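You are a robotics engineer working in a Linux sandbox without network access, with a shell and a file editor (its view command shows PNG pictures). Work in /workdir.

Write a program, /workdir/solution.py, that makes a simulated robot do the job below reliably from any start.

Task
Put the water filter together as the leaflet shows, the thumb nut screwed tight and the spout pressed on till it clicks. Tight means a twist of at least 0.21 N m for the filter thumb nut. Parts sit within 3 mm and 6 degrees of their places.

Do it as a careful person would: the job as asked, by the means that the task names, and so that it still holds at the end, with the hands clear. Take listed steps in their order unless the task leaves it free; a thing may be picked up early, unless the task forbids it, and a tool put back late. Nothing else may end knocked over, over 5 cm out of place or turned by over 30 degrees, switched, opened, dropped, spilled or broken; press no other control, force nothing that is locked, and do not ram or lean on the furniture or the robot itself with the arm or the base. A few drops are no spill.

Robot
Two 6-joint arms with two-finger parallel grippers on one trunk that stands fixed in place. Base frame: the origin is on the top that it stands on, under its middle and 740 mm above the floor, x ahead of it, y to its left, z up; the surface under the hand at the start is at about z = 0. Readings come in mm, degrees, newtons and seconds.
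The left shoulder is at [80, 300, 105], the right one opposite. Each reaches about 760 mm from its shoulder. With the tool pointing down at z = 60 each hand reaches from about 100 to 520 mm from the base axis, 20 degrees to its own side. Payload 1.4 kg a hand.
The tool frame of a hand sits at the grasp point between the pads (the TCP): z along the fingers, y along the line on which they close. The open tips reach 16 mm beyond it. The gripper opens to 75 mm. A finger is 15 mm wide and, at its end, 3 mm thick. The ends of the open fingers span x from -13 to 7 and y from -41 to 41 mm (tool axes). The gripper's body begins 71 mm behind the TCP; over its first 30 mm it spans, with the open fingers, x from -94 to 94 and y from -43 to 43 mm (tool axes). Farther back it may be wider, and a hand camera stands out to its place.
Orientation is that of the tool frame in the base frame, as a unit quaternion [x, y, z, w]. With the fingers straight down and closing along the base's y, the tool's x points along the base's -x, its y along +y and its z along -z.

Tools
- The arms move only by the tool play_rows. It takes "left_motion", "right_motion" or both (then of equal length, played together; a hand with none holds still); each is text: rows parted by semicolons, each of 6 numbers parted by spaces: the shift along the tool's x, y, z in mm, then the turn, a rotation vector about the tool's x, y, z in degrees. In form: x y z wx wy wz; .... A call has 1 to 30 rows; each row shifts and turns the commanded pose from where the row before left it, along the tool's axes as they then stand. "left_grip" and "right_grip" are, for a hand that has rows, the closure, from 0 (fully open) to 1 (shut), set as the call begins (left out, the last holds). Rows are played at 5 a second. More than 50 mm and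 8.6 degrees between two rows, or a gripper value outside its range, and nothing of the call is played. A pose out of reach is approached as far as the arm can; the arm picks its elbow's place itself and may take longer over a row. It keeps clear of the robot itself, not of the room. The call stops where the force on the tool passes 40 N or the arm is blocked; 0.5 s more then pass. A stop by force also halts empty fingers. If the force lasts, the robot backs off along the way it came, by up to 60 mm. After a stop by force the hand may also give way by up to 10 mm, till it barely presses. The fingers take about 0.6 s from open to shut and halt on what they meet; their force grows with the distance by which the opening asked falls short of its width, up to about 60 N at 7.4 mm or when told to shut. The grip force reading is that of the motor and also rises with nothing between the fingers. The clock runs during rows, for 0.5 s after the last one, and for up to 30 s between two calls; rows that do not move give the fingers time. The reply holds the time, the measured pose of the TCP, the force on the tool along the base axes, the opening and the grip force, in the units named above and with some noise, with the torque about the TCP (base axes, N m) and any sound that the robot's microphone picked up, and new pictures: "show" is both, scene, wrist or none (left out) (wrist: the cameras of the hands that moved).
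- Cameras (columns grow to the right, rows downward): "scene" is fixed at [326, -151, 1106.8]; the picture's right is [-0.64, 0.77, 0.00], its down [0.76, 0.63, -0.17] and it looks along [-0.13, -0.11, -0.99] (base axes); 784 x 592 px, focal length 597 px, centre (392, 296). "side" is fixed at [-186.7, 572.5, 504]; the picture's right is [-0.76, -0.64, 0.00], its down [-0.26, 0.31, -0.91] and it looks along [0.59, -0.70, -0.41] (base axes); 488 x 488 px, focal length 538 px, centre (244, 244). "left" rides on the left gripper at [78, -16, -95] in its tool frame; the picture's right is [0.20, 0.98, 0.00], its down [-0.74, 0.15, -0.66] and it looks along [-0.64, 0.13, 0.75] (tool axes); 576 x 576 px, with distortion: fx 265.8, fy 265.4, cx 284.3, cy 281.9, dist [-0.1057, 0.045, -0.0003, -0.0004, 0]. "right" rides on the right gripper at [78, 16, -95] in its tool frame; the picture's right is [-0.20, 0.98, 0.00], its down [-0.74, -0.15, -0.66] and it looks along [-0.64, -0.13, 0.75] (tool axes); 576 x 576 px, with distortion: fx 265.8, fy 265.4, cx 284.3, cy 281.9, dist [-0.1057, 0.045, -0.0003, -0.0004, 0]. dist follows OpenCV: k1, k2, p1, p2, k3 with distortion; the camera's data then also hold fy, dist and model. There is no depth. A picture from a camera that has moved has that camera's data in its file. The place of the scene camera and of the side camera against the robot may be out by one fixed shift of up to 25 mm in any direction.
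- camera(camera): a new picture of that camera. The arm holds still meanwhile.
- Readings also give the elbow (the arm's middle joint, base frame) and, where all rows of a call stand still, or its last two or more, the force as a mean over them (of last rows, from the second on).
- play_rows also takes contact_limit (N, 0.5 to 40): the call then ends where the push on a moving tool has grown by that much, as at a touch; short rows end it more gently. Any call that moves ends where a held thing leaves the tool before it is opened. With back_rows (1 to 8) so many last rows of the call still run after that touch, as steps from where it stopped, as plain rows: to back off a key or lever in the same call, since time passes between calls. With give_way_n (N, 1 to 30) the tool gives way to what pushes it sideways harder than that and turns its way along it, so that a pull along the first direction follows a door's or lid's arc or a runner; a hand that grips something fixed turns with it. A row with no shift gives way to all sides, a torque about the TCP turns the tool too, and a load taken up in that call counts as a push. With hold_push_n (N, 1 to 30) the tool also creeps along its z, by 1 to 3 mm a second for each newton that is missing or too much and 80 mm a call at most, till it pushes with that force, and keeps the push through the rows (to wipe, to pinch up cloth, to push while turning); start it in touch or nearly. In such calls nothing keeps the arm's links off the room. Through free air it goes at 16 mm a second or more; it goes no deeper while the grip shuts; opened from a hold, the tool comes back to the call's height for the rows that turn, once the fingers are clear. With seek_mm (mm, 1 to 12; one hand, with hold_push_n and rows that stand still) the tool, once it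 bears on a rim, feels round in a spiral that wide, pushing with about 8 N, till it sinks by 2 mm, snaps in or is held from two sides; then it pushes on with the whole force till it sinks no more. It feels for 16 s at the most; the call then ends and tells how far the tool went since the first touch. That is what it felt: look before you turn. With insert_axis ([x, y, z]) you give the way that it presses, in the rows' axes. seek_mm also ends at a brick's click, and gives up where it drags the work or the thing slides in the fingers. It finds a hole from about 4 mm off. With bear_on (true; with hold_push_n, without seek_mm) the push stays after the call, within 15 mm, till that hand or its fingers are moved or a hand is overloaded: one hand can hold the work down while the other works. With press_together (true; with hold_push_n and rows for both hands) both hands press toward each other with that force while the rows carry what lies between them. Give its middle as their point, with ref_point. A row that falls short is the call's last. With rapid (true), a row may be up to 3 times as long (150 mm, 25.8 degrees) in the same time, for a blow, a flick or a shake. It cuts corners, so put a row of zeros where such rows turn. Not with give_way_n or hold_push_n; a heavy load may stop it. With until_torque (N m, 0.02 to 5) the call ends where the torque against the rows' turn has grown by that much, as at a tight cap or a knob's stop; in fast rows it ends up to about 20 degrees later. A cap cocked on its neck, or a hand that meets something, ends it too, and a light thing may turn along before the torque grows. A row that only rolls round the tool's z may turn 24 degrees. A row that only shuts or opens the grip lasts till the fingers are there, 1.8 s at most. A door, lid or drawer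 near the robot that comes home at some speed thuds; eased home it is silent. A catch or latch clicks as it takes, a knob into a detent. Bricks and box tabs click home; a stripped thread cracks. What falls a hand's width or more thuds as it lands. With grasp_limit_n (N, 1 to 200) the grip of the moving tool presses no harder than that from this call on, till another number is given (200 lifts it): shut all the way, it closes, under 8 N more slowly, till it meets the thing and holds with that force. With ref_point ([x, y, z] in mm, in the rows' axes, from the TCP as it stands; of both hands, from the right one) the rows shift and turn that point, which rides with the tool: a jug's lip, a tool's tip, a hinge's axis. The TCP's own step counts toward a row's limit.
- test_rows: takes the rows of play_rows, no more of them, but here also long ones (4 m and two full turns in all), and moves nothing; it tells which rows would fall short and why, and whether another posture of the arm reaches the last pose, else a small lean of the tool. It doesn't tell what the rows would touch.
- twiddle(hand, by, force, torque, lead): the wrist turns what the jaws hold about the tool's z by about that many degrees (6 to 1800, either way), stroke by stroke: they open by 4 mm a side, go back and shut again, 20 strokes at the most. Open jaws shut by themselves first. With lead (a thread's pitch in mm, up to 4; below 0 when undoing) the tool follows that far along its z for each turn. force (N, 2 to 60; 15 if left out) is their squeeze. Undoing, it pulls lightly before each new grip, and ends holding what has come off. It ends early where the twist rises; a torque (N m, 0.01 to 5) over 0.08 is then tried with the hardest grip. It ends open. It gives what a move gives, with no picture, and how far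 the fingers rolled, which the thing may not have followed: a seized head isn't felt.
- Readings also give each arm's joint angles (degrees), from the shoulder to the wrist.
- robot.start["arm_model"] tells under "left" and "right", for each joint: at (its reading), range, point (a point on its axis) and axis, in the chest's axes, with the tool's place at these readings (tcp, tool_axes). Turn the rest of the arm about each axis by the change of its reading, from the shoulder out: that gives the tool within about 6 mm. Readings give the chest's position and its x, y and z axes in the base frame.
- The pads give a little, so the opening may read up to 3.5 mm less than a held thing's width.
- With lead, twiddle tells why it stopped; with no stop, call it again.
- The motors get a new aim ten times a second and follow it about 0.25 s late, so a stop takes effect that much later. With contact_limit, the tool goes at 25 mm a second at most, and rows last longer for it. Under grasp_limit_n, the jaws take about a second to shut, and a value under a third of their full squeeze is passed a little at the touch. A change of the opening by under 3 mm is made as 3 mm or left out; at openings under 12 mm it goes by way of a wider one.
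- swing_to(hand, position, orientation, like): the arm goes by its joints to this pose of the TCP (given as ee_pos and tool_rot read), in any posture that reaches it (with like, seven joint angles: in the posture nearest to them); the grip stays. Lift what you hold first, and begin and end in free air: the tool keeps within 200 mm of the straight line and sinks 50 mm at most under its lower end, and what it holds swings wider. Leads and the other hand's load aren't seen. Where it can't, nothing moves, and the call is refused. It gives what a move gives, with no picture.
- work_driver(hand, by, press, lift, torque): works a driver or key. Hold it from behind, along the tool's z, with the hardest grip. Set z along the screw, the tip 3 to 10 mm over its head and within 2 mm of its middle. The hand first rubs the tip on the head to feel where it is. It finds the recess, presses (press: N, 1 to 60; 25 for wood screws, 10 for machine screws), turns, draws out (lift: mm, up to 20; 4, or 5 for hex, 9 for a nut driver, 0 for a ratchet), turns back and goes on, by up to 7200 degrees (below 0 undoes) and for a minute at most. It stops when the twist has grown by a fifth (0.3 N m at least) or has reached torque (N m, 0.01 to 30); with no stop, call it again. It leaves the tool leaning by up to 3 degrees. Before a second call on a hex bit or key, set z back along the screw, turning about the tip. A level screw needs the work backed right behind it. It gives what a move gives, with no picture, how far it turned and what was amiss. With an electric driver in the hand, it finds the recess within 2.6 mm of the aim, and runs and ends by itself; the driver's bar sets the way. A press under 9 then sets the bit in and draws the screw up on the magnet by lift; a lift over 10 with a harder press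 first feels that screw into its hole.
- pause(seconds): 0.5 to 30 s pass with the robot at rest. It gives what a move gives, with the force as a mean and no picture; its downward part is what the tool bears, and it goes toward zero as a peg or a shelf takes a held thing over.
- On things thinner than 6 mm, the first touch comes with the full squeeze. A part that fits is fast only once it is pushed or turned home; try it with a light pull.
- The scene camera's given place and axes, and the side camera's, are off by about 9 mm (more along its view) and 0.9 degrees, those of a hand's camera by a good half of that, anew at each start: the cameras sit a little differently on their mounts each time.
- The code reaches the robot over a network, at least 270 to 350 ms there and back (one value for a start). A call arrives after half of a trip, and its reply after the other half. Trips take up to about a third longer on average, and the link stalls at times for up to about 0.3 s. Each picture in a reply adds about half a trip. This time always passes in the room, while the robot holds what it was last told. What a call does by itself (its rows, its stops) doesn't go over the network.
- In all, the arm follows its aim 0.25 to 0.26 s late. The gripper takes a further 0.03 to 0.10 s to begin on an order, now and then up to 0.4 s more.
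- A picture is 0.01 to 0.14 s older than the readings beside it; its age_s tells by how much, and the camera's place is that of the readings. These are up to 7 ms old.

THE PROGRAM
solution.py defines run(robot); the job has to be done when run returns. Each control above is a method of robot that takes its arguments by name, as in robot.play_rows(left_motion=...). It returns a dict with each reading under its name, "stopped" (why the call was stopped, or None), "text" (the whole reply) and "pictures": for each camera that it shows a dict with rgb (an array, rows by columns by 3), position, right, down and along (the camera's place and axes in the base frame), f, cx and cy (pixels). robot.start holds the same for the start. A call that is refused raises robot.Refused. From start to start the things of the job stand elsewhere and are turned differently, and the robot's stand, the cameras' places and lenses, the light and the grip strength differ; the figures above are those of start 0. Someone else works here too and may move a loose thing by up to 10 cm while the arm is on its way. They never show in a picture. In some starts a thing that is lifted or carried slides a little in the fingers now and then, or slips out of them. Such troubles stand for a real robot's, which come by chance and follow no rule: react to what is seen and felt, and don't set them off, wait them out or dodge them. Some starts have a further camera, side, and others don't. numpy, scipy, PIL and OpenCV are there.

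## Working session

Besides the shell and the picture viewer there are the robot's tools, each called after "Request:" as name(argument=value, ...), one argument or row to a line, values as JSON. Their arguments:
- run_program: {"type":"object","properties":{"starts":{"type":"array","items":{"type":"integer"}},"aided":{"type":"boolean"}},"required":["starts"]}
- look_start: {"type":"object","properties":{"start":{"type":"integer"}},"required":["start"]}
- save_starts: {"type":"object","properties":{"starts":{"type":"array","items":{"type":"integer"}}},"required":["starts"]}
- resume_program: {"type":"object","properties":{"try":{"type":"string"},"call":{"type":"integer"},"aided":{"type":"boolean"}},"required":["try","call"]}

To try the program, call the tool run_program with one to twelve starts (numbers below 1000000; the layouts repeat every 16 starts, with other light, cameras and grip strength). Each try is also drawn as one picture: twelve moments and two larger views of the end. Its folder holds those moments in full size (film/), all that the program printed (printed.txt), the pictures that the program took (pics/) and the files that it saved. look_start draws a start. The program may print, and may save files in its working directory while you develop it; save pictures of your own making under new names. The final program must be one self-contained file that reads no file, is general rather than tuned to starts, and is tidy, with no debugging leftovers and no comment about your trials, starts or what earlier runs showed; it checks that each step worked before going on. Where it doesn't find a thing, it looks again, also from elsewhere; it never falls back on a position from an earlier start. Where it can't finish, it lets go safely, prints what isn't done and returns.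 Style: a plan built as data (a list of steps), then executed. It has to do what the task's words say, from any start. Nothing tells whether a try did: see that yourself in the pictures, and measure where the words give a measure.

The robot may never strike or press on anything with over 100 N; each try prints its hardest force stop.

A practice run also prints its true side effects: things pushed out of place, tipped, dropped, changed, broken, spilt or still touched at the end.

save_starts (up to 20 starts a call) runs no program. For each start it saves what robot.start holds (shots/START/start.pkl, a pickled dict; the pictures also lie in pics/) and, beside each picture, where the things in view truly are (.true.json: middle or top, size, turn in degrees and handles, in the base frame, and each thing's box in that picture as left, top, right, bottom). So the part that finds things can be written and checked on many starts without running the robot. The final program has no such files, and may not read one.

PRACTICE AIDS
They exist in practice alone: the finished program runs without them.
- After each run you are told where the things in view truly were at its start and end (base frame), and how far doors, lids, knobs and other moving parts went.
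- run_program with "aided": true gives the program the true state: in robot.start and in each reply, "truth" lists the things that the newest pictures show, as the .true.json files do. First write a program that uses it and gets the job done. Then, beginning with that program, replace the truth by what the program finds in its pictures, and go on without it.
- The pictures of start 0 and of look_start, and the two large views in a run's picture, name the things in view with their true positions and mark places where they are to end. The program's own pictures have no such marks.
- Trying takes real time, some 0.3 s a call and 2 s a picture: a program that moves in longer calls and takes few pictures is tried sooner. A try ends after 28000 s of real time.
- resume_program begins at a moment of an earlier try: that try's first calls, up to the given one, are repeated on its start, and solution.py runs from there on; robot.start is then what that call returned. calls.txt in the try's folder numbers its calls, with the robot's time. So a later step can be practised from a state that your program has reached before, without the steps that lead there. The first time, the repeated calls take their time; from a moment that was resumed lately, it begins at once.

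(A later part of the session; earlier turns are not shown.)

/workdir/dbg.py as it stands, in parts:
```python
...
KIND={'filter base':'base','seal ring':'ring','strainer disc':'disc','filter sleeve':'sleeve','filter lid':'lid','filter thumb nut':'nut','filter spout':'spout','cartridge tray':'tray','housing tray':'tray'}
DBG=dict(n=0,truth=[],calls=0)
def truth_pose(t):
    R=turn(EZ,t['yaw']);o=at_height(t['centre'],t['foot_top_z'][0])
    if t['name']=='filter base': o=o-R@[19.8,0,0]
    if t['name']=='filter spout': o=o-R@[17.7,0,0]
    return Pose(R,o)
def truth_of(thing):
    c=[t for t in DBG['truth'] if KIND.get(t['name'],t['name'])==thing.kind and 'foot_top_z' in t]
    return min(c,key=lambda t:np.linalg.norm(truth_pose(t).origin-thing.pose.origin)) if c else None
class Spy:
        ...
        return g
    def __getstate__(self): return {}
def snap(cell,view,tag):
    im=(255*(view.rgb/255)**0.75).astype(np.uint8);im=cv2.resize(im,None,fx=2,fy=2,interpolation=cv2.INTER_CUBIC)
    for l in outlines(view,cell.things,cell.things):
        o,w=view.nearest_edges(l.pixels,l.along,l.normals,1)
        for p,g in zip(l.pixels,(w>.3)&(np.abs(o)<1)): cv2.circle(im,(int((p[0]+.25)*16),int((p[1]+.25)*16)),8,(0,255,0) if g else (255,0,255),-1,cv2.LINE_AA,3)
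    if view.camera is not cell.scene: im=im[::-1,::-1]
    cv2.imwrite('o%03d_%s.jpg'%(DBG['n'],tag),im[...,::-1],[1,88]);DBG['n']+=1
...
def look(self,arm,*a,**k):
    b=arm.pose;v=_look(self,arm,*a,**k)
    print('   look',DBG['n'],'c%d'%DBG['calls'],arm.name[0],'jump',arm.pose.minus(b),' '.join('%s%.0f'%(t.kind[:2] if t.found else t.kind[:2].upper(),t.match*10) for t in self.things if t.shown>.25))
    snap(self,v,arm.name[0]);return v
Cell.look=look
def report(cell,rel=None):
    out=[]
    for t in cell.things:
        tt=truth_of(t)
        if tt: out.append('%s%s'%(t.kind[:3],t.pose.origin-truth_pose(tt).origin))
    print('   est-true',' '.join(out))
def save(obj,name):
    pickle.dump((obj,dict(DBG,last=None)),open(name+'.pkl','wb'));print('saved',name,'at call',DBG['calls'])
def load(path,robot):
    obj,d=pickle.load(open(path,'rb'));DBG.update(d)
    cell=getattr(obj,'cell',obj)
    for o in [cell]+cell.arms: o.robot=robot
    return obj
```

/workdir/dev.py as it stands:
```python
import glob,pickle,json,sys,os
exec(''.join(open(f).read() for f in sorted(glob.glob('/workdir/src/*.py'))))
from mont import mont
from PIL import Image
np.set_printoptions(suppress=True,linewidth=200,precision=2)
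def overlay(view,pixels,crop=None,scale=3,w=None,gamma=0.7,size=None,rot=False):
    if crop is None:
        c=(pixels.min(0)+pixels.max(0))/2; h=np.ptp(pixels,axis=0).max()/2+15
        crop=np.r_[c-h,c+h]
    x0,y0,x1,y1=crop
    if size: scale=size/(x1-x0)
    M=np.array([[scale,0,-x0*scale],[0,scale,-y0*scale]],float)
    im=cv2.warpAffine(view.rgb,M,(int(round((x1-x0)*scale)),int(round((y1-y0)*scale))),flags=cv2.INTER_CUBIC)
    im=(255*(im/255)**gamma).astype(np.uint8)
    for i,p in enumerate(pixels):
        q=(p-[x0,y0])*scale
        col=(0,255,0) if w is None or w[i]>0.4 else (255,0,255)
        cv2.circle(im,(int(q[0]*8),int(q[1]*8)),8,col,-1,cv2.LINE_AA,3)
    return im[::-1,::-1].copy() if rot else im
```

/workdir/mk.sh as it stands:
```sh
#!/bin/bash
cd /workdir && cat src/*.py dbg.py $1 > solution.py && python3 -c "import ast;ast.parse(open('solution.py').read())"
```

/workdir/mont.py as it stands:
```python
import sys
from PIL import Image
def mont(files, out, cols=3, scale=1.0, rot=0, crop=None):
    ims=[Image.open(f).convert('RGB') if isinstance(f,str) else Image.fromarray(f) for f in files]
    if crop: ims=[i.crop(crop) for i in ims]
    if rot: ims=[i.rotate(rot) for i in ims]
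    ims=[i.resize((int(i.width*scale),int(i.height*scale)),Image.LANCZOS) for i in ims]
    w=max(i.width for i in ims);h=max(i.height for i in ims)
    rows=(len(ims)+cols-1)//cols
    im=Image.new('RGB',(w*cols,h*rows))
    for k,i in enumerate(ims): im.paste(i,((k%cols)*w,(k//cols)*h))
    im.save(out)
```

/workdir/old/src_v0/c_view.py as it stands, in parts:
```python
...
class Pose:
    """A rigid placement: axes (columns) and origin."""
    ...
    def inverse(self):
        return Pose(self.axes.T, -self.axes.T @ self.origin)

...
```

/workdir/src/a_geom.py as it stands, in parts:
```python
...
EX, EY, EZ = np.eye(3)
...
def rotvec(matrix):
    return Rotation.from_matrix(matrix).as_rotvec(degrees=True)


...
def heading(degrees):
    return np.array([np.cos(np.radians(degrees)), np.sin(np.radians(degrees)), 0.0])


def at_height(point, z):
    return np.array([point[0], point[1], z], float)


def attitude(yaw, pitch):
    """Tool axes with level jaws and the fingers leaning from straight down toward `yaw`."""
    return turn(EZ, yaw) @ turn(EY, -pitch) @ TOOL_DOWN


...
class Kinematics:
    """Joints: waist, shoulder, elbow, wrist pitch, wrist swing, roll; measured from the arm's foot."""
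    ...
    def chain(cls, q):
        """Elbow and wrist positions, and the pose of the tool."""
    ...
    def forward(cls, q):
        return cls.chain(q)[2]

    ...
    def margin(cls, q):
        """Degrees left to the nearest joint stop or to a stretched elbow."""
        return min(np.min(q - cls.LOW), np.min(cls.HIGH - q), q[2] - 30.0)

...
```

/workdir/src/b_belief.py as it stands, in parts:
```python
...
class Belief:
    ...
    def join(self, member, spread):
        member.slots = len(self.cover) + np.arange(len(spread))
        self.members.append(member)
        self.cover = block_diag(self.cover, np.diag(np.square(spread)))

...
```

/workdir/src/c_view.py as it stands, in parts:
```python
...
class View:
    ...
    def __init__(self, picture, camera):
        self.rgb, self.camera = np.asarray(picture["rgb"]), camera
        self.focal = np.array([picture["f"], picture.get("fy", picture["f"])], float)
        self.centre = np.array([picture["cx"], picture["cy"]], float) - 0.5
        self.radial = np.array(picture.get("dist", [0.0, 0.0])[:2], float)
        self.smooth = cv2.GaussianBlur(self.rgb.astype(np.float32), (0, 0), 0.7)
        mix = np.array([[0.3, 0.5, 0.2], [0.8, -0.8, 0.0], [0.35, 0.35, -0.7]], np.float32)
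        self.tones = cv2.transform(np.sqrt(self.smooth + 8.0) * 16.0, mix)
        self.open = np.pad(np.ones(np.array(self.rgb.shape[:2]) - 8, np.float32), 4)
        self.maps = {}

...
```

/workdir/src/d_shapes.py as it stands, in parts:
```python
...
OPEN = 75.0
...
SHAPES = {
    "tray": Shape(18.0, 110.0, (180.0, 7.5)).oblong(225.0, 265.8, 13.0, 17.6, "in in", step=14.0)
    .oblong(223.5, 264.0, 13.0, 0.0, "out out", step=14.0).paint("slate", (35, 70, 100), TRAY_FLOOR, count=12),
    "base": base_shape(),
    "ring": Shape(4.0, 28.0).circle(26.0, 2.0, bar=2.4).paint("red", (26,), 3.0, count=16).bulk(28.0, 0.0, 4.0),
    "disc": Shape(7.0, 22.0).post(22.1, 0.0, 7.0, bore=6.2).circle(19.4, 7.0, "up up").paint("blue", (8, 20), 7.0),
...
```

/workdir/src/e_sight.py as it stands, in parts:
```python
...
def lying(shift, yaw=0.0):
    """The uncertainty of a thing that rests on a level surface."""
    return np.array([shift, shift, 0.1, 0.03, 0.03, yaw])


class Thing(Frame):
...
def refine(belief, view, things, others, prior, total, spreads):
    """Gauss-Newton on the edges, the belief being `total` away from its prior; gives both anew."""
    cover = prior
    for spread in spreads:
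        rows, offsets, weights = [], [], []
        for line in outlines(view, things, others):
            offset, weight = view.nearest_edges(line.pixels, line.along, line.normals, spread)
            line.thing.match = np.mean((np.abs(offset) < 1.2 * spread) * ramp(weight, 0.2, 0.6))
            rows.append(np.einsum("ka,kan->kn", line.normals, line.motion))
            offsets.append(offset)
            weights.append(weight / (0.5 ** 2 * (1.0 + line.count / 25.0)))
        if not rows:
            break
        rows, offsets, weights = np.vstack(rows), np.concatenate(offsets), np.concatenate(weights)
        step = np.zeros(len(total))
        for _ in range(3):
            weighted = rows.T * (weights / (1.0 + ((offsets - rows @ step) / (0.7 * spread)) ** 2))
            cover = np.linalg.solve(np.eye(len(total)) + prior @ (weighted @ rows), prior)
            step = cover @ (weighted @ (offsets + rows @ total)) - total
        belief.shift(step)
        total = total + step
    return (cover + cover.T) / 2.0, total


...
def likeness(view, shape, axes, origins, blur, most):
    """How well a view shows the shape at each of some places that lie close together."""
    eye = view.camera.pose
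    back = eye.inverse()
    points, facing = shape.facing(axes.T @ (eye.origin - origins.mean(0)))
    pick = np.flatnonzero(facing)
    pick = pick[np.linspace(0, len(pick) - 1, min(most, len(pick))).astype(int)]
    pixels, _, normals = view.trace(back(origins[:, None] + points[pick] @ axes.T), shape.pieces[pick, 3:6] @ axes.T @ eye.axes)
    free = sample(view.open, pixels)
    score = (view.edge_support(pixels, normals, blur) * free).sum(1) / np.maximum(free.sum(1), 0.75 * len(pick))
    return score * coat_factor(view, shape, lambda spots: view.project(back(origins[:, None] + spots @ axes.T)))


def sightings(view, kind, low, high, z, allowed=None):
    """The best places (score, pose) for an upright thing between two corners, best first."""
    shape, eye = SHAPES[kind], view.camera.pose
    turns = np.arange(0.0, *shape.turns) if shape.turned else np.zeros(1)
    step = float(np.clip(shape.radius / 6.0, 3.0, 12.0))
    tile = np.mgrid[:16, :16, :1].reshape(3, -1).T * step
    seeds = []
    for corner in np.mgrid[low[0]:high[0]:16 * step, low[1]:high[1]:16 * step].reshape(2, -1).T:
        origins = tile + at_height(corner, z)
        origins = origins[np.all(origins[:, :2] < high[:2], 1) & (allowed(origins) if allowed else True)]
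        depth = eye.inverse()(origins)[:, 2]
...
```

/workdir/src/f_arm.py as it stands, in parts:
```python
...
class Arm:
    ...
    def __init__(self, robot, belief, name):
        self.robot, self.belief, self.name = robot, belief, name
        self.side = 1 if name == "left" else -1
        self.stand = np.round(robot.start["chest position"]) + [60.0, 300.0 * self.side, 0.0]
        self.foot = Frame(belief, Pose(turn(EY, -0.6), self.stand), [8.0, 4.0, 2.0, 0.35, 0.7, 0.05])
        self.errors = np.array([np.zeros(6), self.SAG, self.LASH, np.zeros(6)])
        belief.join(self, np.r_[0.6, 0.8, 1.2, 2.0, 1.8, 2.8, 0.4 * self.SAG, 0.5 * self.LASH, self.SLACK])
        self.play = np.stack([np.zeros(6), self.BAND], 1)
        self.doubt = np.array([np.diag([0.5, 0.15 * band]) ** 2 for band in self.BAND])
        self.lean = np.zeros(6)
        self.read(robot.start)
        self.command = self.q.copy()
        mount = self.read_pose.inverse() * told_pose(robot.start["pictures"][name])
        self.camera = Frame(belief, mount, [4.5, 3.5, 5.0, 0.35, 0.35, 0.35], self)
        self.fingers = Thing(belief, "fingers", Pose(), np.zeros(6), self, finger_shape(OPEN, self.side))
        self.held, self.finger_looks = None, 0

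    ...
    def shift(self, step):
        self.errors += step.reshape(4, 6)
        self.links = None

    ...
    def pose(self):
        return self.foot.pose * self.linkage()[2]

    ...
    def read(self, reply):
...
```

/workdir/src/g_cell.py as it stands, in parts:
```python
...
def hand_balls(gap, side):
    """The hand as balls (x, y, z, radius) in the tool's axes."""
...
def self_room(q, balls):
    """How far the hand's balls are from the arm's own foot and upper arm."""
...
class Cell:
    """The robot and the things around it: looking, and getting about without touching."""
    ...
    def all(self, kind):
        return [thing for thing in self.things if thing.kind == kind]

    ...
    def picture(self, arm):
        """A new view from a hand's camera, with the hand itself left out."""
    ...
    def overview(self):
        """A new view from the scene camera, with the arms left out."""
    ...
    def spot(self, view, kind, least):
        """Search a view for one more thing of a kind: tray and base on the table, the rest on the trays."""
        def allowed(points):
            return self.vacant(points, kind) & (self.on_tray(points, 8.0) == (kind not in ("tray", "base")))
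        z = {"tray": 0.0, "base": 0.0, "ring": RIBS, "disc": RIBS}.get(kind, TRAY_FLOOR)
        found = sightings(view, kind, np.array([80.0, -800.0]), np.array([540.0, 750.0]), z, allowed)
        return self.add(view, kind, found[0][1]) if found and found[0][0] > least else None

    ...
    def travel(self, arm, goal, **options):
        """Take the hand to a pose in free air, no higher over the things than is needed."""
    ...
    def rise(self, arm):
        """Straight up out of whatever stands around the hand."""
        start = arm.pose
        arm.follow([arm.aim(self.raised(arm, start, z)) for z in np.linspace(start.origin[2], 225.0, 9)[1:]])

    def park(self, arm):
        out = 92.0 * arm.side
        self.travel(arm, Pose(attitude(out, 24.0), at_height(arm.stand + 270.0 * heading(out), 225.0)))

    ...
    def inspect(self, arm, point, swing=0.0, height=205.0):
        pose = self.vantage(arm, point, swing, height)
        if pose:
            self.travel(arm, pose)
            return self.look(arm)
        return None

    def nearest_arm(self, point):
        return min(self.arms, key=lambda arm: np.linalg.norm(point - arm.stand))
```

View /workdir/v/a.png

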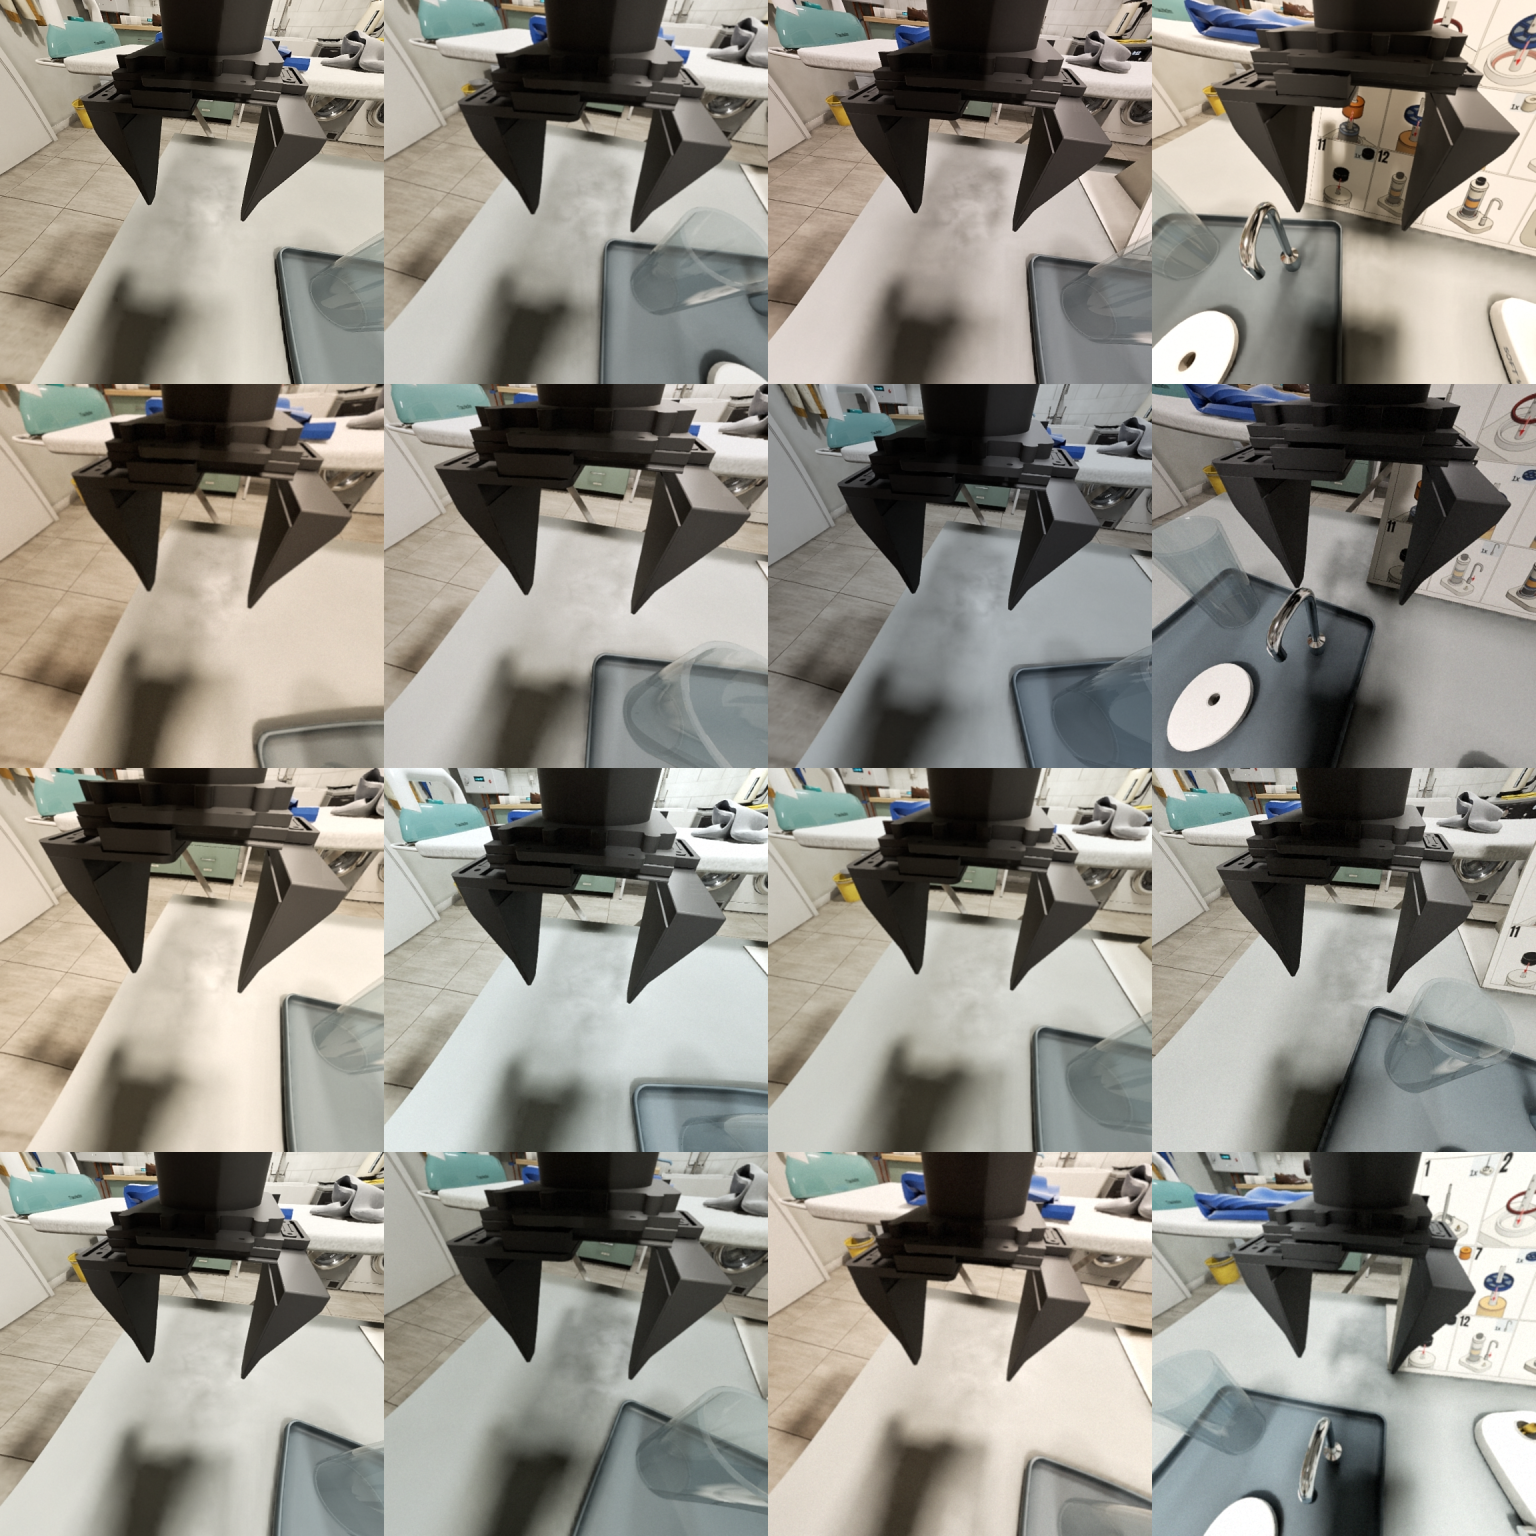

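```bash
cd /workdir && cat t3.py t2.py; ls runs/009_start1/pics | head -30; cat runs/009_start1/pics/*left.json | head -c 900; echo; cat runs/009_start1/printed.txt | cut -c1-260 | head -50
```

```text
from t2 import *
ORD=['resin cartridge','ring','lid','mineral cartridge','base','tray','disc','carbon cartridge','nut','spout','sleeve']
class Rob: pass
def show(view,things,**k):
    L=outlines(view,things,things)
    if not L: return view.rgb
    px=np.vstack([l.pixels for l in L]);ow=[view.nearest_edges(l.pixels,l.along,l.normals,1) for l in L]
    w=np.concatenate([w*(np.abs(o)<1) for o,w in ow])
    return overlay(view,px,k.pop('crop',(0,0,576,420)),k.pop('scale',1.1),w=w,rot=True,**k)
if __name__=='__main__':
  rng=np.random.default_rng(int(sys.argv[2]));ims=[]
  for run in sys.argv[1].split(','):
    s=int(run.split('start')[1]);rob=Rob();rob.start=pickle.load(open(f'shots/{s}/start.pkl','rb'))
    log=pickle.load(open(f'runs/{run}/log.pkl','rb'))
    B=Belief();arms={h:Arm(rob,B,h) for h in ('left','right')}
    TT=[(KIND.get(t['name'],t['name']),truth_pose(t)) for t in json.load(open(f'shots/{s}/pics/000_scene.true.json'))['things'] if 'foot_top_z' in t and KIND.get(t['name'],t['name']) in SHAPES]
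    err=Pose(turn(EZ,rng.normal()*.8),[rng.normal()*22,rng.normal()*22,0]);print('offset',err.origin)
    things=[Thing(B,k,err*p.nudged(rng.normal(size=6)*lying(1.5,1.5)*[1,1,0,0,0,1]),lying(2,2 if k in('base','tray','spout') else 0)) for k,p in TT]
    Jc=np.zeros((len(B.cover),6))
    for t in things: Jc[t.slots]=levered(np.eye(6),t.pose.origin)
    B.cover+=Jc@np.diag([22,22,0,0,0,.8])**2@Jc.T
    n=0
    for i,l in enumerate(log):
        if l['tag']=='gap' and l.get('gap',75)<73 or (l['tag']=='gap' and i not in (0,7)): continue
        A=arms[l['arm']];h=l['arm']
        A.moved({h+'_tool_rot':Rotation.from_matrix(l['R']).as_quat(),h+'_ee_pos':l['p'],h+'_finger_gap':75,h+'_ft_force':[0,0,0],h+'_torque':[0,0,0]})
        if 'cq' in l: A.lean=np.clip((l['cq']-l['q'])/Arm.BAND,-1,1)
        t0=time.time();v=View(l['pic'],A.camera)
        if not getattr(A,'cal',0): absorb(B,v,[A.fingers],[]);A.cal=1;print(h,'mount',A.camera.local.origin,A.fingers.match)
        for b in hand_blocks(75): v.block(A.camera.local.inverse()(b))
        before=A.pose
        absorb(B,v,sorted(things,key=lambda t:ORD.index(t.kind)),things)
        if n<int(sys.argv[3]) or n%6==0: print(i,h[0],l['tag'],'jump',A.pose.minus(before),' '.join('%s%.0f'%(t.kind[:2] if t.found else t.kind[:2].upper(),t.match*10) for t in things if t.shown>.3),'%.1fs'%(time.time()-t0))
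        if n<2: ims.append(show(v,things))
        n+=1
        if n>28: break
    E=np.array([t.pose.origin-p.origin for t,(k,p) in zip(things,TT)])[:,:2];P=np.array([p.origin[:2] for k,p in TT]);P-=P.mean(0);E0=E-E.mean(0);Q=P[:,::-1]*[-1,1];E0-=Q*np.sum(Q*E0)/np.sum(Q*Q);print('mean',E.mean(0),'rest',np.abs(E0).max(1))
  mont(ims,'v/a.png')
from dev import *
import time
KIND={'filter base':'base','seal ring':'ring','strainer disc':'disc','filter sleeve':'sleeve','filter lid':'lid','filter thumb nut':'nut','filter spout':'spout','cartridge tray':'tray','housing tray':'tray'}
def truth_pose(t):
    R=turn(EZ,t['yaw']);o=at_height(t['centre'],t['foot_top_z'][0])
    if t['name']=='filter base': o=o-R@[19.8,0,0]
    if t['name']=='filter spout': o=o-R@[17.7,0,0]
    return Pose(R,o)
if __name__=='__main__':
  for s in eval(sys.argv[1]):
    st=pickle.load(open(f'shots/{s}/start.pkl','rb'));pic=st['pictures']['scene']
    T=[(KIND.get(t['name'],t['name']),truth_pose(t)) for t in json.load(open(f'shots/{s}/pics/000_scene.true.json'))['things'] if 'foot_top_z' in t]
    B=Belief();cam=Frame(B,told_pose(pic),[12,12,18,.7,.7,.7]);v=View(pic,cam)
    out=[];t0=time.time();trays=[]
    for kind,z in (('tray',0),('base',0),('ring',13),('disc',13),('resin cartridge',6),('lid',6),('mineral cartridge',6),('carbon cartridge',6),('nut',6),('sleeve',6),('spout',6)):
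        al=None if z==0 else (lambda o:np.any([np.all(np.abs(p.inverse()(o)[:,:2])<[105,125],1) for p in trays],0))
        f=sightings(v,kind,np.array([90,-750]),np.array([500,650]),z,al)
        if kind=='tray':
            trays=[f[0][1]]+[p for _,p in f if np.linalg.norm(p.origin-f[0][1].origin)>200][:1]
        tp=[p for k,p in T if k==kind]
        ok=[any(np.linalg.norm(p.origin-q.origin)<(45 if kind in('tray','base') else 38) and (kind not in('base','spout') or abs(wrap(bearing(p.axes[:,0])-bearing(q.axes[:,0])))<25) for q in tp) for _,p in f]
        g=[min([sc for (sc,p),o in zip(f,ok) if o and np.linalg.norm(p.origin-q.origin)<45 and sc>=max(s2 for s2,p2 in f if np.linalg.norm(p2.origin-q.origin)<45)] or [0]) for q in tp]
        out.append('%s %2d/%2d'%(kind[:4],100*min(g or [0]),100*max([sc for (sc,_),o in zip(f,ok) if not o] or [0])))
    print('%2d'%s,' '.join(out),'%.0fs'%(time.time()-t0))
000_left.json
000_left.png
000_right.json
000_right.png
000_scene.json
000_scene.png
000_side.json
000_side.png
007_scene.json
007_scene.png
010_left.json
010_left.png
012_left.json
012_left.png
015_left.json
015_left.png
018_left.json
018_left.png
025_right.json
025_right.png
027_right.json
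027_right.png
030_right.json
030_right.png
033_right.json
033_right.png
036_scene.json
036_scene.png
{"position": [321.2, 277.5, 210.9], "right": [-0.2132, 0.9768, -0.0178], "down": [0.7383, 0.1729, 0.652], "along": [0.64, 0.1258, -0.7581], "f": 265.8, "cx": 284.3, "cy": 281.9, "fy": 265.4, "dist": [-0.1057, 0.045, -0.0003, -0.0004, 0], "model": "radial", "age_s": 0.089}{"position": [154.8, 220.9, 294.5], "right": [0.362, 0.928, -0.088], "down": [0.5003, -0.1138, 0.8583], "along": [0.7866, -0.3548, -0.5055], "f": 265.8, "cx": 284.3, "cy": 281.9, "fy": 265.4, "dist": [-0.1057, 0.045, -0.0003, -0.0004, 0], "model": "radial", "age_s": 0.112}{"position": [147.0, 170.6, 277.9], "right": [0.1641, 0.9865, -0.0029], "down": [0.5916, -0.096, 0.8005], "along": [0.7893, -0.1331, -0.5993], "f": 265.8, "cx": 284.3, "cy": 281.9, "fy": 265.4, "dist": [-0.1057, 0.045, -0.0003, -0.0004, 0], "model": "radial", "age_s": 0.084}{"position": [192.4, 252.0, 280.9], "right": [0.6202, 0.7844, -0.0052], "down": 
tray True; tray True; base True; ring True; resin cartridge True; lid True; mineral cartridge True; disc True; disc True; disc True; carbon cartridge True; nut True; 
   est-true tra[9.3 1.6 0. ] tra[ 8.9  3.1 -0. ] bas[10.1  3.1 -0. ] rin[10.3  2.4 -0. ] res[9.7 2.4 0. ] lid[10.5  2.1  0. ] min[9.1 4.  0. ] dis[9.7 3.2 0. ] dis[10.   3.3  0. ] dis[9.6 3.1 0. ] car[ 9.5  2.9 -0. ] nut[10.4  2.6 -0. ]
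   look 1 c7 l jump [ 1.2 -5.2  4.4 -2.6  0.8  1.6] tr10 tr9 ba9 ri10 re10 li9 mi7 ca9 nu8
spout [(np.float64(0.59), array([403.3,  79.4]), 150), (np.float64(0.59), array([404.4,  79.2]), -171), (np.float64(0.5), array([386.1,  89.2]), 150)] [[385.0, 80.0, 66.0]]
sleeve [(np.float64(0.4), array([200.9, 199.1]), 0), (np.float64(0.39), array([309.4, 212. ]), 0), (np.float64(0.34), array([394.3, 192.8]), 0)] [[392.0, 197.0, 64.0]]
   look 2 c9 l jump [ 0.2  0.2  0.1  0.1  0.2 -0.2] tr10 ba9 ri10 li9 nu9
spout [(np.float64(0.54), array([401.9,  79.7]), 159), (np.float64(0.52), array([398.3,  81.3]), -165), (np.float64(0.45), array([397.3,  81.5]), -36)] [[385.0, 80.0, 66.0]]
sleeve [(np.float64(0.39), array([192. , 177.5]), 0), (np.float64(0.3), array([197.9, 127.1]), 0), (np.float64(0.3), array([394.8, 193.4]), 0)] [[392.0, 197.0, 64.0]]
   look 3 c11 l jump [ 0.2 -0.1  0.2 -0.1  0.  -0.1] tr9 tr7 ri10 li9 DI6 DI5 di6 nu9
spout [(np.float64(0.59), array([404.1,  79. ]), -171), (np.float64(0.58), array([398.5,  83. ]), 141), (np.float64(0.49), array([400.8,  81.6]), -162)] [[385.0, 80.0, 66.0]]
sleeve [(np.float64(0.43), array([210.4, 212.4]), 0), (np.float64(0.33), array([218.9, 125.1]), 0), (np.float64(0.31), array([382.2, 136.4]), 0)] [[392.0, 197.0, 64.0]]
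   look 4 c13 l jump [ 0.3  0.8  0.8 -0.2  0.1  0. ] tr10 tr8 ba8 re10 mi7 di6 di6 DI6 ca8
   look 5 c17 r jump [-0.1 -3.1  3.8 -1.7  0.5  0. ] tr10 re8 mi10 di9 di9 di9 ca10
   look 6 c19 r jump [-0.  -0.2  0.1  0.3 -0.2  0.1] tr10 re9 mi9 di9 di8 di10 ca9
   look 7 c21 r jump [ 1.5  0.6 -0.4  0.1  0.   0.3] tr8 re9 mi10 di9 di9 di9 ca9
   look 8 c23 r jump [-0.7 -1.5  1.3  0.1 -0.3  0.2] tr10 tr10 ba7 re9 li10 mi9 di9 di9 ca9 NU0
   est-true tra[ 0.7 -4.1 -0.2] tra[-1.  -3.   0.1] bas[ 0.6 -3.1  0.2] rin[ 0.6 -3.1 -0.1] res[ 0.  -3.1 -0.1] lid[ 0.9 -3.   0.1] min[-0.6 -2.4  0.2] dis[ 0.2 -2.9 -0.2] dis[ 0.1 -2.7  0.2] dis[ 0.  -3.1 -0. ] car[ 0.1 -3.  -0.1] nut[ 0.4 -3.1 -0.1]
[ 0.3 -0.3 -0.8  0.5 -2.   1.7] [ 62.8 300.8 105.3] [[ 0.2 -0.3 -0.1 -0.1 -0.1  0.3]
 [ 0.6  1.   1.   1.3  1.   0.7]]
[-0.  -0.2 -0.8  0.3 -0.8  1. ] [  61.4 -300.1  106. ] [[ 0.3  0.  -0.1 -0.1 -0.   0.1]
 [ 0.4  0.8  1.   1.   0.9  0.7]]
Traceback (most recent call last):
  File "solution.py", line 1050, in run
    save(cell,'s1')
    ~~~~^^^^^^^^^^^
  File "solution.py", line 1024, in save
    pickle.dump((obj,dict(DBG,last=None)),open(name+'.pkl','wb'));print('saved',name,'at call',DBG['calls'])
    ~~~~~~~~~~~^^^^^^^^^^^^^^^^^^^^^^^^^^^^^^^^^^^^^^^^^^^^^^^^^^
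_pickle.PicklingError: Can't pickle <class '<run_path>.Cell'>: import of module '<run_path>' failed
```

```bash
cd /workdir && python3 - <<'E'
import re
def sub(f,a,b,n=1):
    s=open(f).read(); assert s.count(a)>=1,(f,a); open(f,'w').write(s.replace(a,b) if n==0 else s.replace(a,b,n))
sub('src/c_view.py','''        self.rgb, self.camera = np.asarray(picture["rgb"]), camera
''','''        self.rgb, self.camera, self.eye = np.asarray(picture["rgb"]), camera, camera.pose
''')
sub('src/e_sight.py','''        belief.shift(step)
        total = total + step
    return''','''        belief.shift(step)
        total = total + step
    view.eye = view.camera.pose
    return''')
sub('src/e_sight.py','''    eye = view.camera.pose
    back = eye.inverse()''','''    eye = view.eye
    back = eye.inverse()''')
sub('src/e_sight.py','shape, eye = SHAPES[kind], view.camera.pose','shape, eye = SHAPES[kind], view.eye')
sub('src/f_arm.py','''        self.command = self.q.copy()
        mount''','''        self.command, self.home = self.q.copy(), self.q[0]
        mount''')
sub('src/g_cell.py','''        out = 92.0 * arm.side
        self.travel(arm, Pose(attitude(out, 24.0), at_height(arm.stand + 270.0 * heading(out), 225.0)))''','''        out = arm.home + 12.0 * arm.side
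        self.travel(arm, Pose(attitude(out, 26.0), at_height(arm.stand + 235.0 * heading(out), 240.0)))''')
sub('dbg.py','''def save(obj,name):
    pickle.dump''','''def _module():
    import sys,types
    m=types.ModuleType('sol');m.__dict__.update({k:v for k,v in globals().items() if not k.startswith('__')});sys.modules['sol']=m
    for k,v in list(globals().items()):
        if isinstance(v,type) and v.__module__=='<run_path>': v.__module__='sol'
def save(obj,name):
    _module()
    pickle.dump''')
sub('dbg.py','''    obj,d=pickle.load(open(path,'rb'));DBG.update(d)
    cell=getattr(obj,'cell',obj)
''','''    _module()
    obj,d=pickle.load(open('/workdir/runs/'+path+'.pkl','rb'));DBG.update(d)
    cell=getattr(obj,'cell',obj)
    for t in cell.things: t.shape=SHAPES[t.kind]
''')
sub('dbg.py','''    def __getstate__(self): return {}''','''    def __getstate__(self): return {'x':1}
    def __setstate__(self,s): pass''')
sub('dbg.py','''    snap(self,v,arm.name[0]);return v''','''    pickle.dump((dict(rgb=v.rgb,f=v.focal[0],fy=v.focal[1],cx=v.centre[0]+.5,cy=v.centre[1]+.5,dist=v.radial),v.eye.axes,v.eye.origin,v.open>.5,[(t.kind,t.pose.axes,t.pose.origin,t.found) for t in self.things],DBG['truth']),open('v%03d.pkl'%DBG['n'],'wb'))
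    snap(self,v,arm.name[0]);return v''')
E
cat > x2.py <<'E'
def survey(cell):
    for arm in cell.arms:
        cell.rise(arm);cell.park(arm)
    view=cell.overview()
    for kind in ['tray','tray','base','ring','resin cartridge','lid','mineral cartridge','disc','disc','disc','carbon cartridge','nut']:
        if cell.spot(view,kind,0.4) is None: print('MISSING',kind)
    snap(cell,view,'s')
    for tray in cell.all('tray'):
        arm=cell.nearest_arm(tray.pose.origin)
        for k,(swing,h) in enumerate(((0,235),(30,215),(-30,215))):
            view=cell.inspect(arm,tray.pose.origin,swing,h)
        cell.inspect(arm,cell.all('base')[0].pose.origin+[0,0,40],0,215)
        cell.park(arm)
    off=cell.all('lid')[0].pose.origin-truth_pose(truth_of(cell.all('lid')[0])).origin
    for t in DBG['truth']:
        if t['name'] in('filter sleeve','filter spout'):
            p=truth_pose(t);k=KIND[t['name']]
            cell.things.append(Thing(cell.belief,k,Pose(p.axes,p.origin+off*[1,1,0]),lying(2,3*(k=='spout'))))
    report(cell)
def run(robot):
    robot=Spy(robot);cell=Cell(robot)
    survey(cell)
    save(cell,'s1')
    rng=np.random.default_rng(int(robot.start['left_ee_pos'][2]*10));out=[]
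    arm=cell.arms[0]
    while len(out)<100:
        r=rng.uniform(100,230);pose=Pose(attitude(rng.uniform(-100,100),rng.uniform(5,45)),r*heading(0)+[0,0,rng.choice([20,20,40,90,180])-105])
        q=Kinematics.inverse(pose);room=self_room(q,hand_balls(OPEN,1))
        if Kinematics.margin(q)<2 or not -30<room<35: continue
        st=Kinematics.forward(arm.command).inverse()*pose
        rep=robot.test_rows(left_motion=' '.join('%.2f'%v for v in np.r_[st.origin,rotvec(st.axes)]))
        out.append((q,room,rep['text']))
    pickle.dump(out,open('self.pkl','wb'))
E
./mk.sh x2.py
```

```text
(no output)
```

Request:
run_program(
  starts=[0],
  aided=true,
)

```text
start 0: the program ran to its end; ended at 105 s after 123 calls; force stops 0; side effects: none; picture: runs/010_start0/film.png
truly, at the start (base frame, mm): filter base middle [348.0, -243.0, 82.0], turned -57.0 degrees; seal ring middle [220.0, 124.0, 15.0], turned -89.0 degrees; strainer disc middle [260.0, -472.0, 17.0], turned -90.0 degrees; carbon cartridge middle [380.0, -540.0, 21.0], turned -90.0 degrees; strainer disc middle [260.0, -540.0, 17.0], turned -90.0 degrees; resin cartridge middle [380.0, -608.0, 21.0], turned -90.0 degrees; strainer disc middle [260.0, -608.0, 17.0], turned -90.0 degrees; mineral cartridge middle [380.0, -472.0, 21.0], turned -90.0 degrees; filter sleeve middle [380.0, 127.0, 64.0], turned -89.0 degrees; filter lid middle [296.0, 70.0, 14.0], turned -89.0 degrees; filter thumb nut middle [222.0, 14.0, 16.0], turned -89.0 degrees; filter spout middle [360.0, 12.0, 66.0], turned -179.0 degrees; cartridge tray middle [330.0, -540.0, 9.0], turned -90.0 degrees; small washing tub middle [315.0, -780.0, 45.0], turned -90.0 degrees; small yellow t-shirt middle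 [326.0, -788.0, 36.0], its own corners (two of the hem, then the upper outer ends) [[301.0, -836.0, 5.0], [309.0, -768.0, 5.0], [294.0, -704.0, 5.0], [367.0, -833.0, 5.0]], the middle of its top edge [344.0, -728.0, 40.0], 19% lying open; housing tray middle [296.0, 70.0, 10.0], turned -89.0 degrees
truly, at the end (base frame, mm): filter base middle [348.0, -243.0, 82.0], turned -57.0 degrees; seal ring middle [220.0, 124.0, 15.0], turned -89.0 degrees; strainer disc middle [260.0, -472.0, 17.0], turned -90.0 degrees; carbon cartridge middle [380.0, -540.0, 21.0], turned -90.0 degrees; strainer disc middle [260.0, -540.0, 17.0], turned -90.0 degrees; resin cartridge middle [380.0, -608.0, 21.0], turned -90.0 degrees; strainer disc middle [260.0, -608.0, 17.0], turned -90.0 degrees; mineral cartridge middle [380.0, -472.0, 21.0], turned -90.0 degrees; filter sleeve middle [380.0, 127.0, 64.0], turned -89.0 degrees; filter lid middle [296.0, 70.0, 14.0], turned -89.0 degrees; filter thumb nut middle [222.0, 14.0, 16.0], turned -89.0 degrees; filter spout middle [360.0, 12.0, 66.0], turned -179.0 degrees; cartridge tray middle [330.0, -540.0, 9.0], turned -90.0 degrees; housing tray middle [296.0, 70.0, 10.0], turned -89.0 degrees; small washing tub middle [315.0, -780.0, 45.0], turned -90.0 degrees; small yellow t-shirt middle [326.0, -788.0, 36.0], its own corners (two of the hem, then the upper outer ends) [[301.0, -836.0, 5.0], [309.0, -768.0, 5.0], [294.0, -704.0, 5.0], [367.0, -833.0, 5.0]], the middle of its top edge [344.0, -728.0, 40.0], 19% lying open
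   look 1 c7 l jump [ 7.5 -6.  10.6 -2.5 -2.  -0.9] tr10 tr7 ba9 ri9 RE5 li9 mi9 di7 di7 di8 ca10 nu10
   look 2 c9 l jump [ 0.8 -2.8 -0.5  0.1  0.1 -0.1] tr9 tr8 ba9 ri10 re10 li10 mi9 di8 di8 ca9 nu10
   look 3 c11 l jump [ 0.5 -1.  -0.5  0.4 -0.4  0.5] tr10 tr6 ri9 li10 di7 di8 di8 nu10
   look 4 c13 l jump [ 4.2  4.1  3.3 -0.3 -0.6 -0.4] tr10 tr6 ba9 li9 mi9 di8 di7 di7
   look 5 c16 r jump [ 7.5 -8.6  7.1 -2.  -1.5 -0.5] tr10 re8 mi9 di9 di9 di9 ca10
   look 6 c18 r jump [-0.6  0.4  0.2  0.   0.2 -0.2] tr10 re8 mi9 di9 di9 di8 ca10
   look 7 c20 r jump [ 1.2  0.  -0.1 -0.1 -0.2 -0. ] tr10 re8 mi7 di9 di8 di9 ca9
   look 8 c22 r jump [ 0.2  2.4  1.4  0.2  0.4 -0.1] tr8 tr10 ba7 li10 mi10 di9 ca8 nu9
   est-true tra[ 9.8  0.  -0.2] tra[ 9.7 -3.1  0.3] bas[10.  -0.1  0. ] rin[10.6  1.2  0.2] res[10.6 -3.9 -0.1] lid[10.6  1.5 -0.3] min[10.3 -2.4 -0.1] dis[10.2 -2.6 -0. ] dis[ 9.9 -3.5 -0. ] dis[10.  -3.1  0.1] car[10.6 -3.4 -0.1] nut[10.6  1.   0.2] sle[10.6  1.5  0. ] spo[10.6  1.5  0. ]
saved s1 at call 23
```

```bash
cd /workdir && python3 - <<'E'
from dev import *
o=pickle.load(open('runs/010_start0/self.pkl','rb'))
o.sort(key=lambda x:x[1])
print(o[0][2][:600])
for q,r,t in o:
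    bad='itself' in t or 'short' in t and 'no row' not in t.lower()
    if r>-100: print('%.0f%s'%(r,'X' if bad else '.'),end=' ')
from collections import Counter
import re
print(Counter(re.sub(r'[-\d.]+','#',t)[:200] for q,r,t in o).most_common(6))
E
```

```text
left hand would fall short: row 1 (row 1: the arm would meet the robot's body; short by 65.0 mm and 13.0 degrees; no clear posture reaches the last pose from here; it does with the tool turned by [-12.0, 6.0, -5.0] degrees about the base axes)
-26X -25X -25X -22X -22X -22X -21X -19X -18X -17X -15X -14X -13X -12X -11X -10X -10X -9X -8X -8X -8X -7X -7. -7X -7X -5X -4X -3X -3X -3X -3X -3X -2X -2. -2. -1X -1X -1X 0. 0. 0X 1X 2. 2. 2X 2X 3X 3X 3X 4X 4. 6. 6. 6X 7. 7. 7. 7. 8. 8. 9. 10X 10. 12. 12. 12. 14. 17. 17. 18. 18. 19. 19. 20. 20. 22. 22. 22. 22. 23. 23. 23. 24. 24. 24. 25X 26. 28. 28. 29. 29. 29. 31. 31. 32. 32. 32. 33. 33. 34. [('every row is in reach', 54), ("left hand would fall short: row # (row #: the arm would meet the robot's body; short by # mm and # degrees; no clear posture reaches the last pose from here; it does with the tool turned by [#, #, #] ", 42), ("left hand would fall short: row # (row #: the arm would meet the robot's body; short by # mm and # degrees; another posture of the arm reaches the last pose)", 3), ("left hand would fall short: row # (row #: the arm would meet the robot's body; short by # mm and # degrees; no clear posture reaches the last pose from here)", 1)]
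```

```bash
cd /workdir && python3 - <<'E'
from dev import *
o=pickle.load(open('runs/010_start0/self.pkl','rb'))
def parts(q,balls):
    elbow,_,tool=Kinematics.chain(q);points=tool(balls[:,:3]);r=[]
    for start,end in ((-105.0*EZ,-40*EZ),(-40*EZ,np.zeros(3)),(20.0*heading(q[0]),elbow)):
        share=np.clip((points-start)@(end-start)/np.sum((end-start)**2),0,1)
        d=np.linalg.norm(points-start-np.outer(share,end-start),axis=1)-balls[:,3];r+=[d.min(),d.argmin()]
    return r
for q,r,t in sorted(o,key=lambda x:x[1]):
    if -8<r<11 or (r>0 and 'short' in t): print('X' if 'short' in t else '.',np.round(parts(q,hand_balls(OPEN,1))),np.round(q),t[65:100] if r>5 else '')
E
```

```text
X [42. 12. 42. 12. 41. 50.] [  41.  -30.  154.   69.  -40. -111.] 
X [52. 27. 51. 27. 37. 59.] [  3. -40. 153.  59.   9.  50.] 
X [86. 64. 55. 64. 37. 64.] [  0. -35. 137.  57.  -0.  -1.] 
X [59. 64. 44. 64. 38. 64.] [ -2. -43. 150.  55.   8.  23.] 
. [90. 64. 56. 64. 38. 64.] [ -1. -45. 139.  69.   5.  16.] 
X [61. 12. 55. 12. 38. 55.] [ 12. -48. 152.  62. -20. -55.] 
X [68. 64. 50. 64. 38. 64.] [-15. -55. 146.  57.  21.  29.] 
X [53. 64. 52. 64. 40. 63.] [ -9. -50. 158.  50.  15.  31.] 
X [64. 64. 53. 64. 41. 64.] [ -3. -27. 148.  50.  -6. -34.] 
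X [89. 64. 57. 64. 42. 64.] [  3. -36. 137.  61.  -9. -26.] 
X [64. 59. 60. 62. 42. 62.] [-24. -56. 161.  53.  29.  50.] 
X [49. 27. 49. 27. 42. 59.] [-41. -37. 157.  64.  43.  96.] 
X [71.  2. 62.  6. 42.  6.] [-10. -37. 137.  76.  -5. -47.] 
X [64. 64. 60. 64. 42. 64.] [  4. -32. 148.  36.  -9. -16.] 
X [52. 64. 52. 64. 43. 64.] [  5. -42. 156.  30.  -9. -11.] 
. [66. 27. 62. 59. 43. 59.] [ -5. -46. 156.  55.  13.  40.] 
. [81. 64. 61. 64. 43. 64.] [  1. -19. 139.  52.   1.   5.] 
X [58. 12. 57. 12. 44. 12.] [-10. -33. 151.  59.  -7. -70.] 
X [70. 24. 63. 27. 44. 27.] [  6. -34. 146.  63.   9.  64.] 
X [58. 27. 57. 27. 44. 27.] [  4. -35. 152.  58.  10.  62.] 
. [80. 64. 64. 64. 45. 64.] [ -1. -19. 139.  48.  -4. -16.] 
. [85. 64. 61. 64. 45. 64.] [  6. -37. 139.  53. -14. -27.] 
X [79. 21. 61. 27. 45. 24.] [-15. -43. 139.  76.  24.  70.] 
X [67. 27. 62. 27. 46. 27.] [-16. -44. 151.  61.  24.  63.] 
. [87. 64. 58. 64. 47. 64.] [  7. -44. 139.  67. -15. -41.] 
. [77. 64. 67. 64. 47. 64.] [ -1. -13. 140.  45.  -2. -12.] 
X [55. 12. 55. 12. 47. 55.] [ 38. -36. 157.  61. -42. -92.] 
X [59. 64. 58. 64. 47. 63.] [ -5. -42. 155.  47.  12.  29.] 
X [57. 12. 57. 12. 48. 12.] [ 23. -33. 152.  62. -32. -92.] 
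X [66. 12. 64. 13. 48. 13.] [ -3. -31. 150.  62. -13. -91.] 
X [69. 59. 66. 59. 48. 60.] [-30. -50. 160.  52.  37.  62.] 
X [54. 64. 59. 64. 63. 63.] [  5. -46. 164.  19.  -8.  -9.] 
. [67. 64. 61. 64. 49. 64.] [  1. -30. 150.  48. -11. -40.] 
. [78. 64. 61. 64. 51. 64.] [ -2. -31. 145.  56.  -8. -40.] 
. [82.  2. 69.  9. 51.  9.] [ -4. -37. 136.  74.  -9. -56.] 
X [73. 64. 69. 64. 51. 64.] [  1. -20. 145.  37.  -6. -19.] robot's body; short by 12.0 mm and 
. [107.  64.  75.  64.  52.  64.] [ -0. -25. 131.  61.  -2. -10.] 
. [87. 24. 64. 27. 52. 27.] [-37. -40. 142.  78.  42.  89.] 
. [86.  6. 67. 12. 52.  9.] [ 12. -44. 139.  73. -21. -60.] 
. [80. 64. 72. 64. 52. 64.] [  0. -45. 149.  32.  -0.  -0.] 
. [68. 64. 61. 64. 53. 64.] [ -1. -35. 152.  54. -10. -46.] 
. [84. 17. 71. 24. 53. 24.] [ 11. -33. 135.  76.   6.  73.] 
. [73. 13. 71. 13. 54. 13.] [  11.  -25.  147.   64.  -23. -107.] 
X [60. 64. 60. 64. 57. 63.] [ 15. -41. 156.  44. -25. -48.] robot's body; short by 74.0 mm and 
. [74. 28. 72. 28. 55. 28.] [  1. -28. 148.  61.  14.  95.] 
X [83. 64. 83. 64. 70. 55.] [ 21. -37. 155.  48. -32. -65.] robot's body; short by 4.0 mm and 1
```

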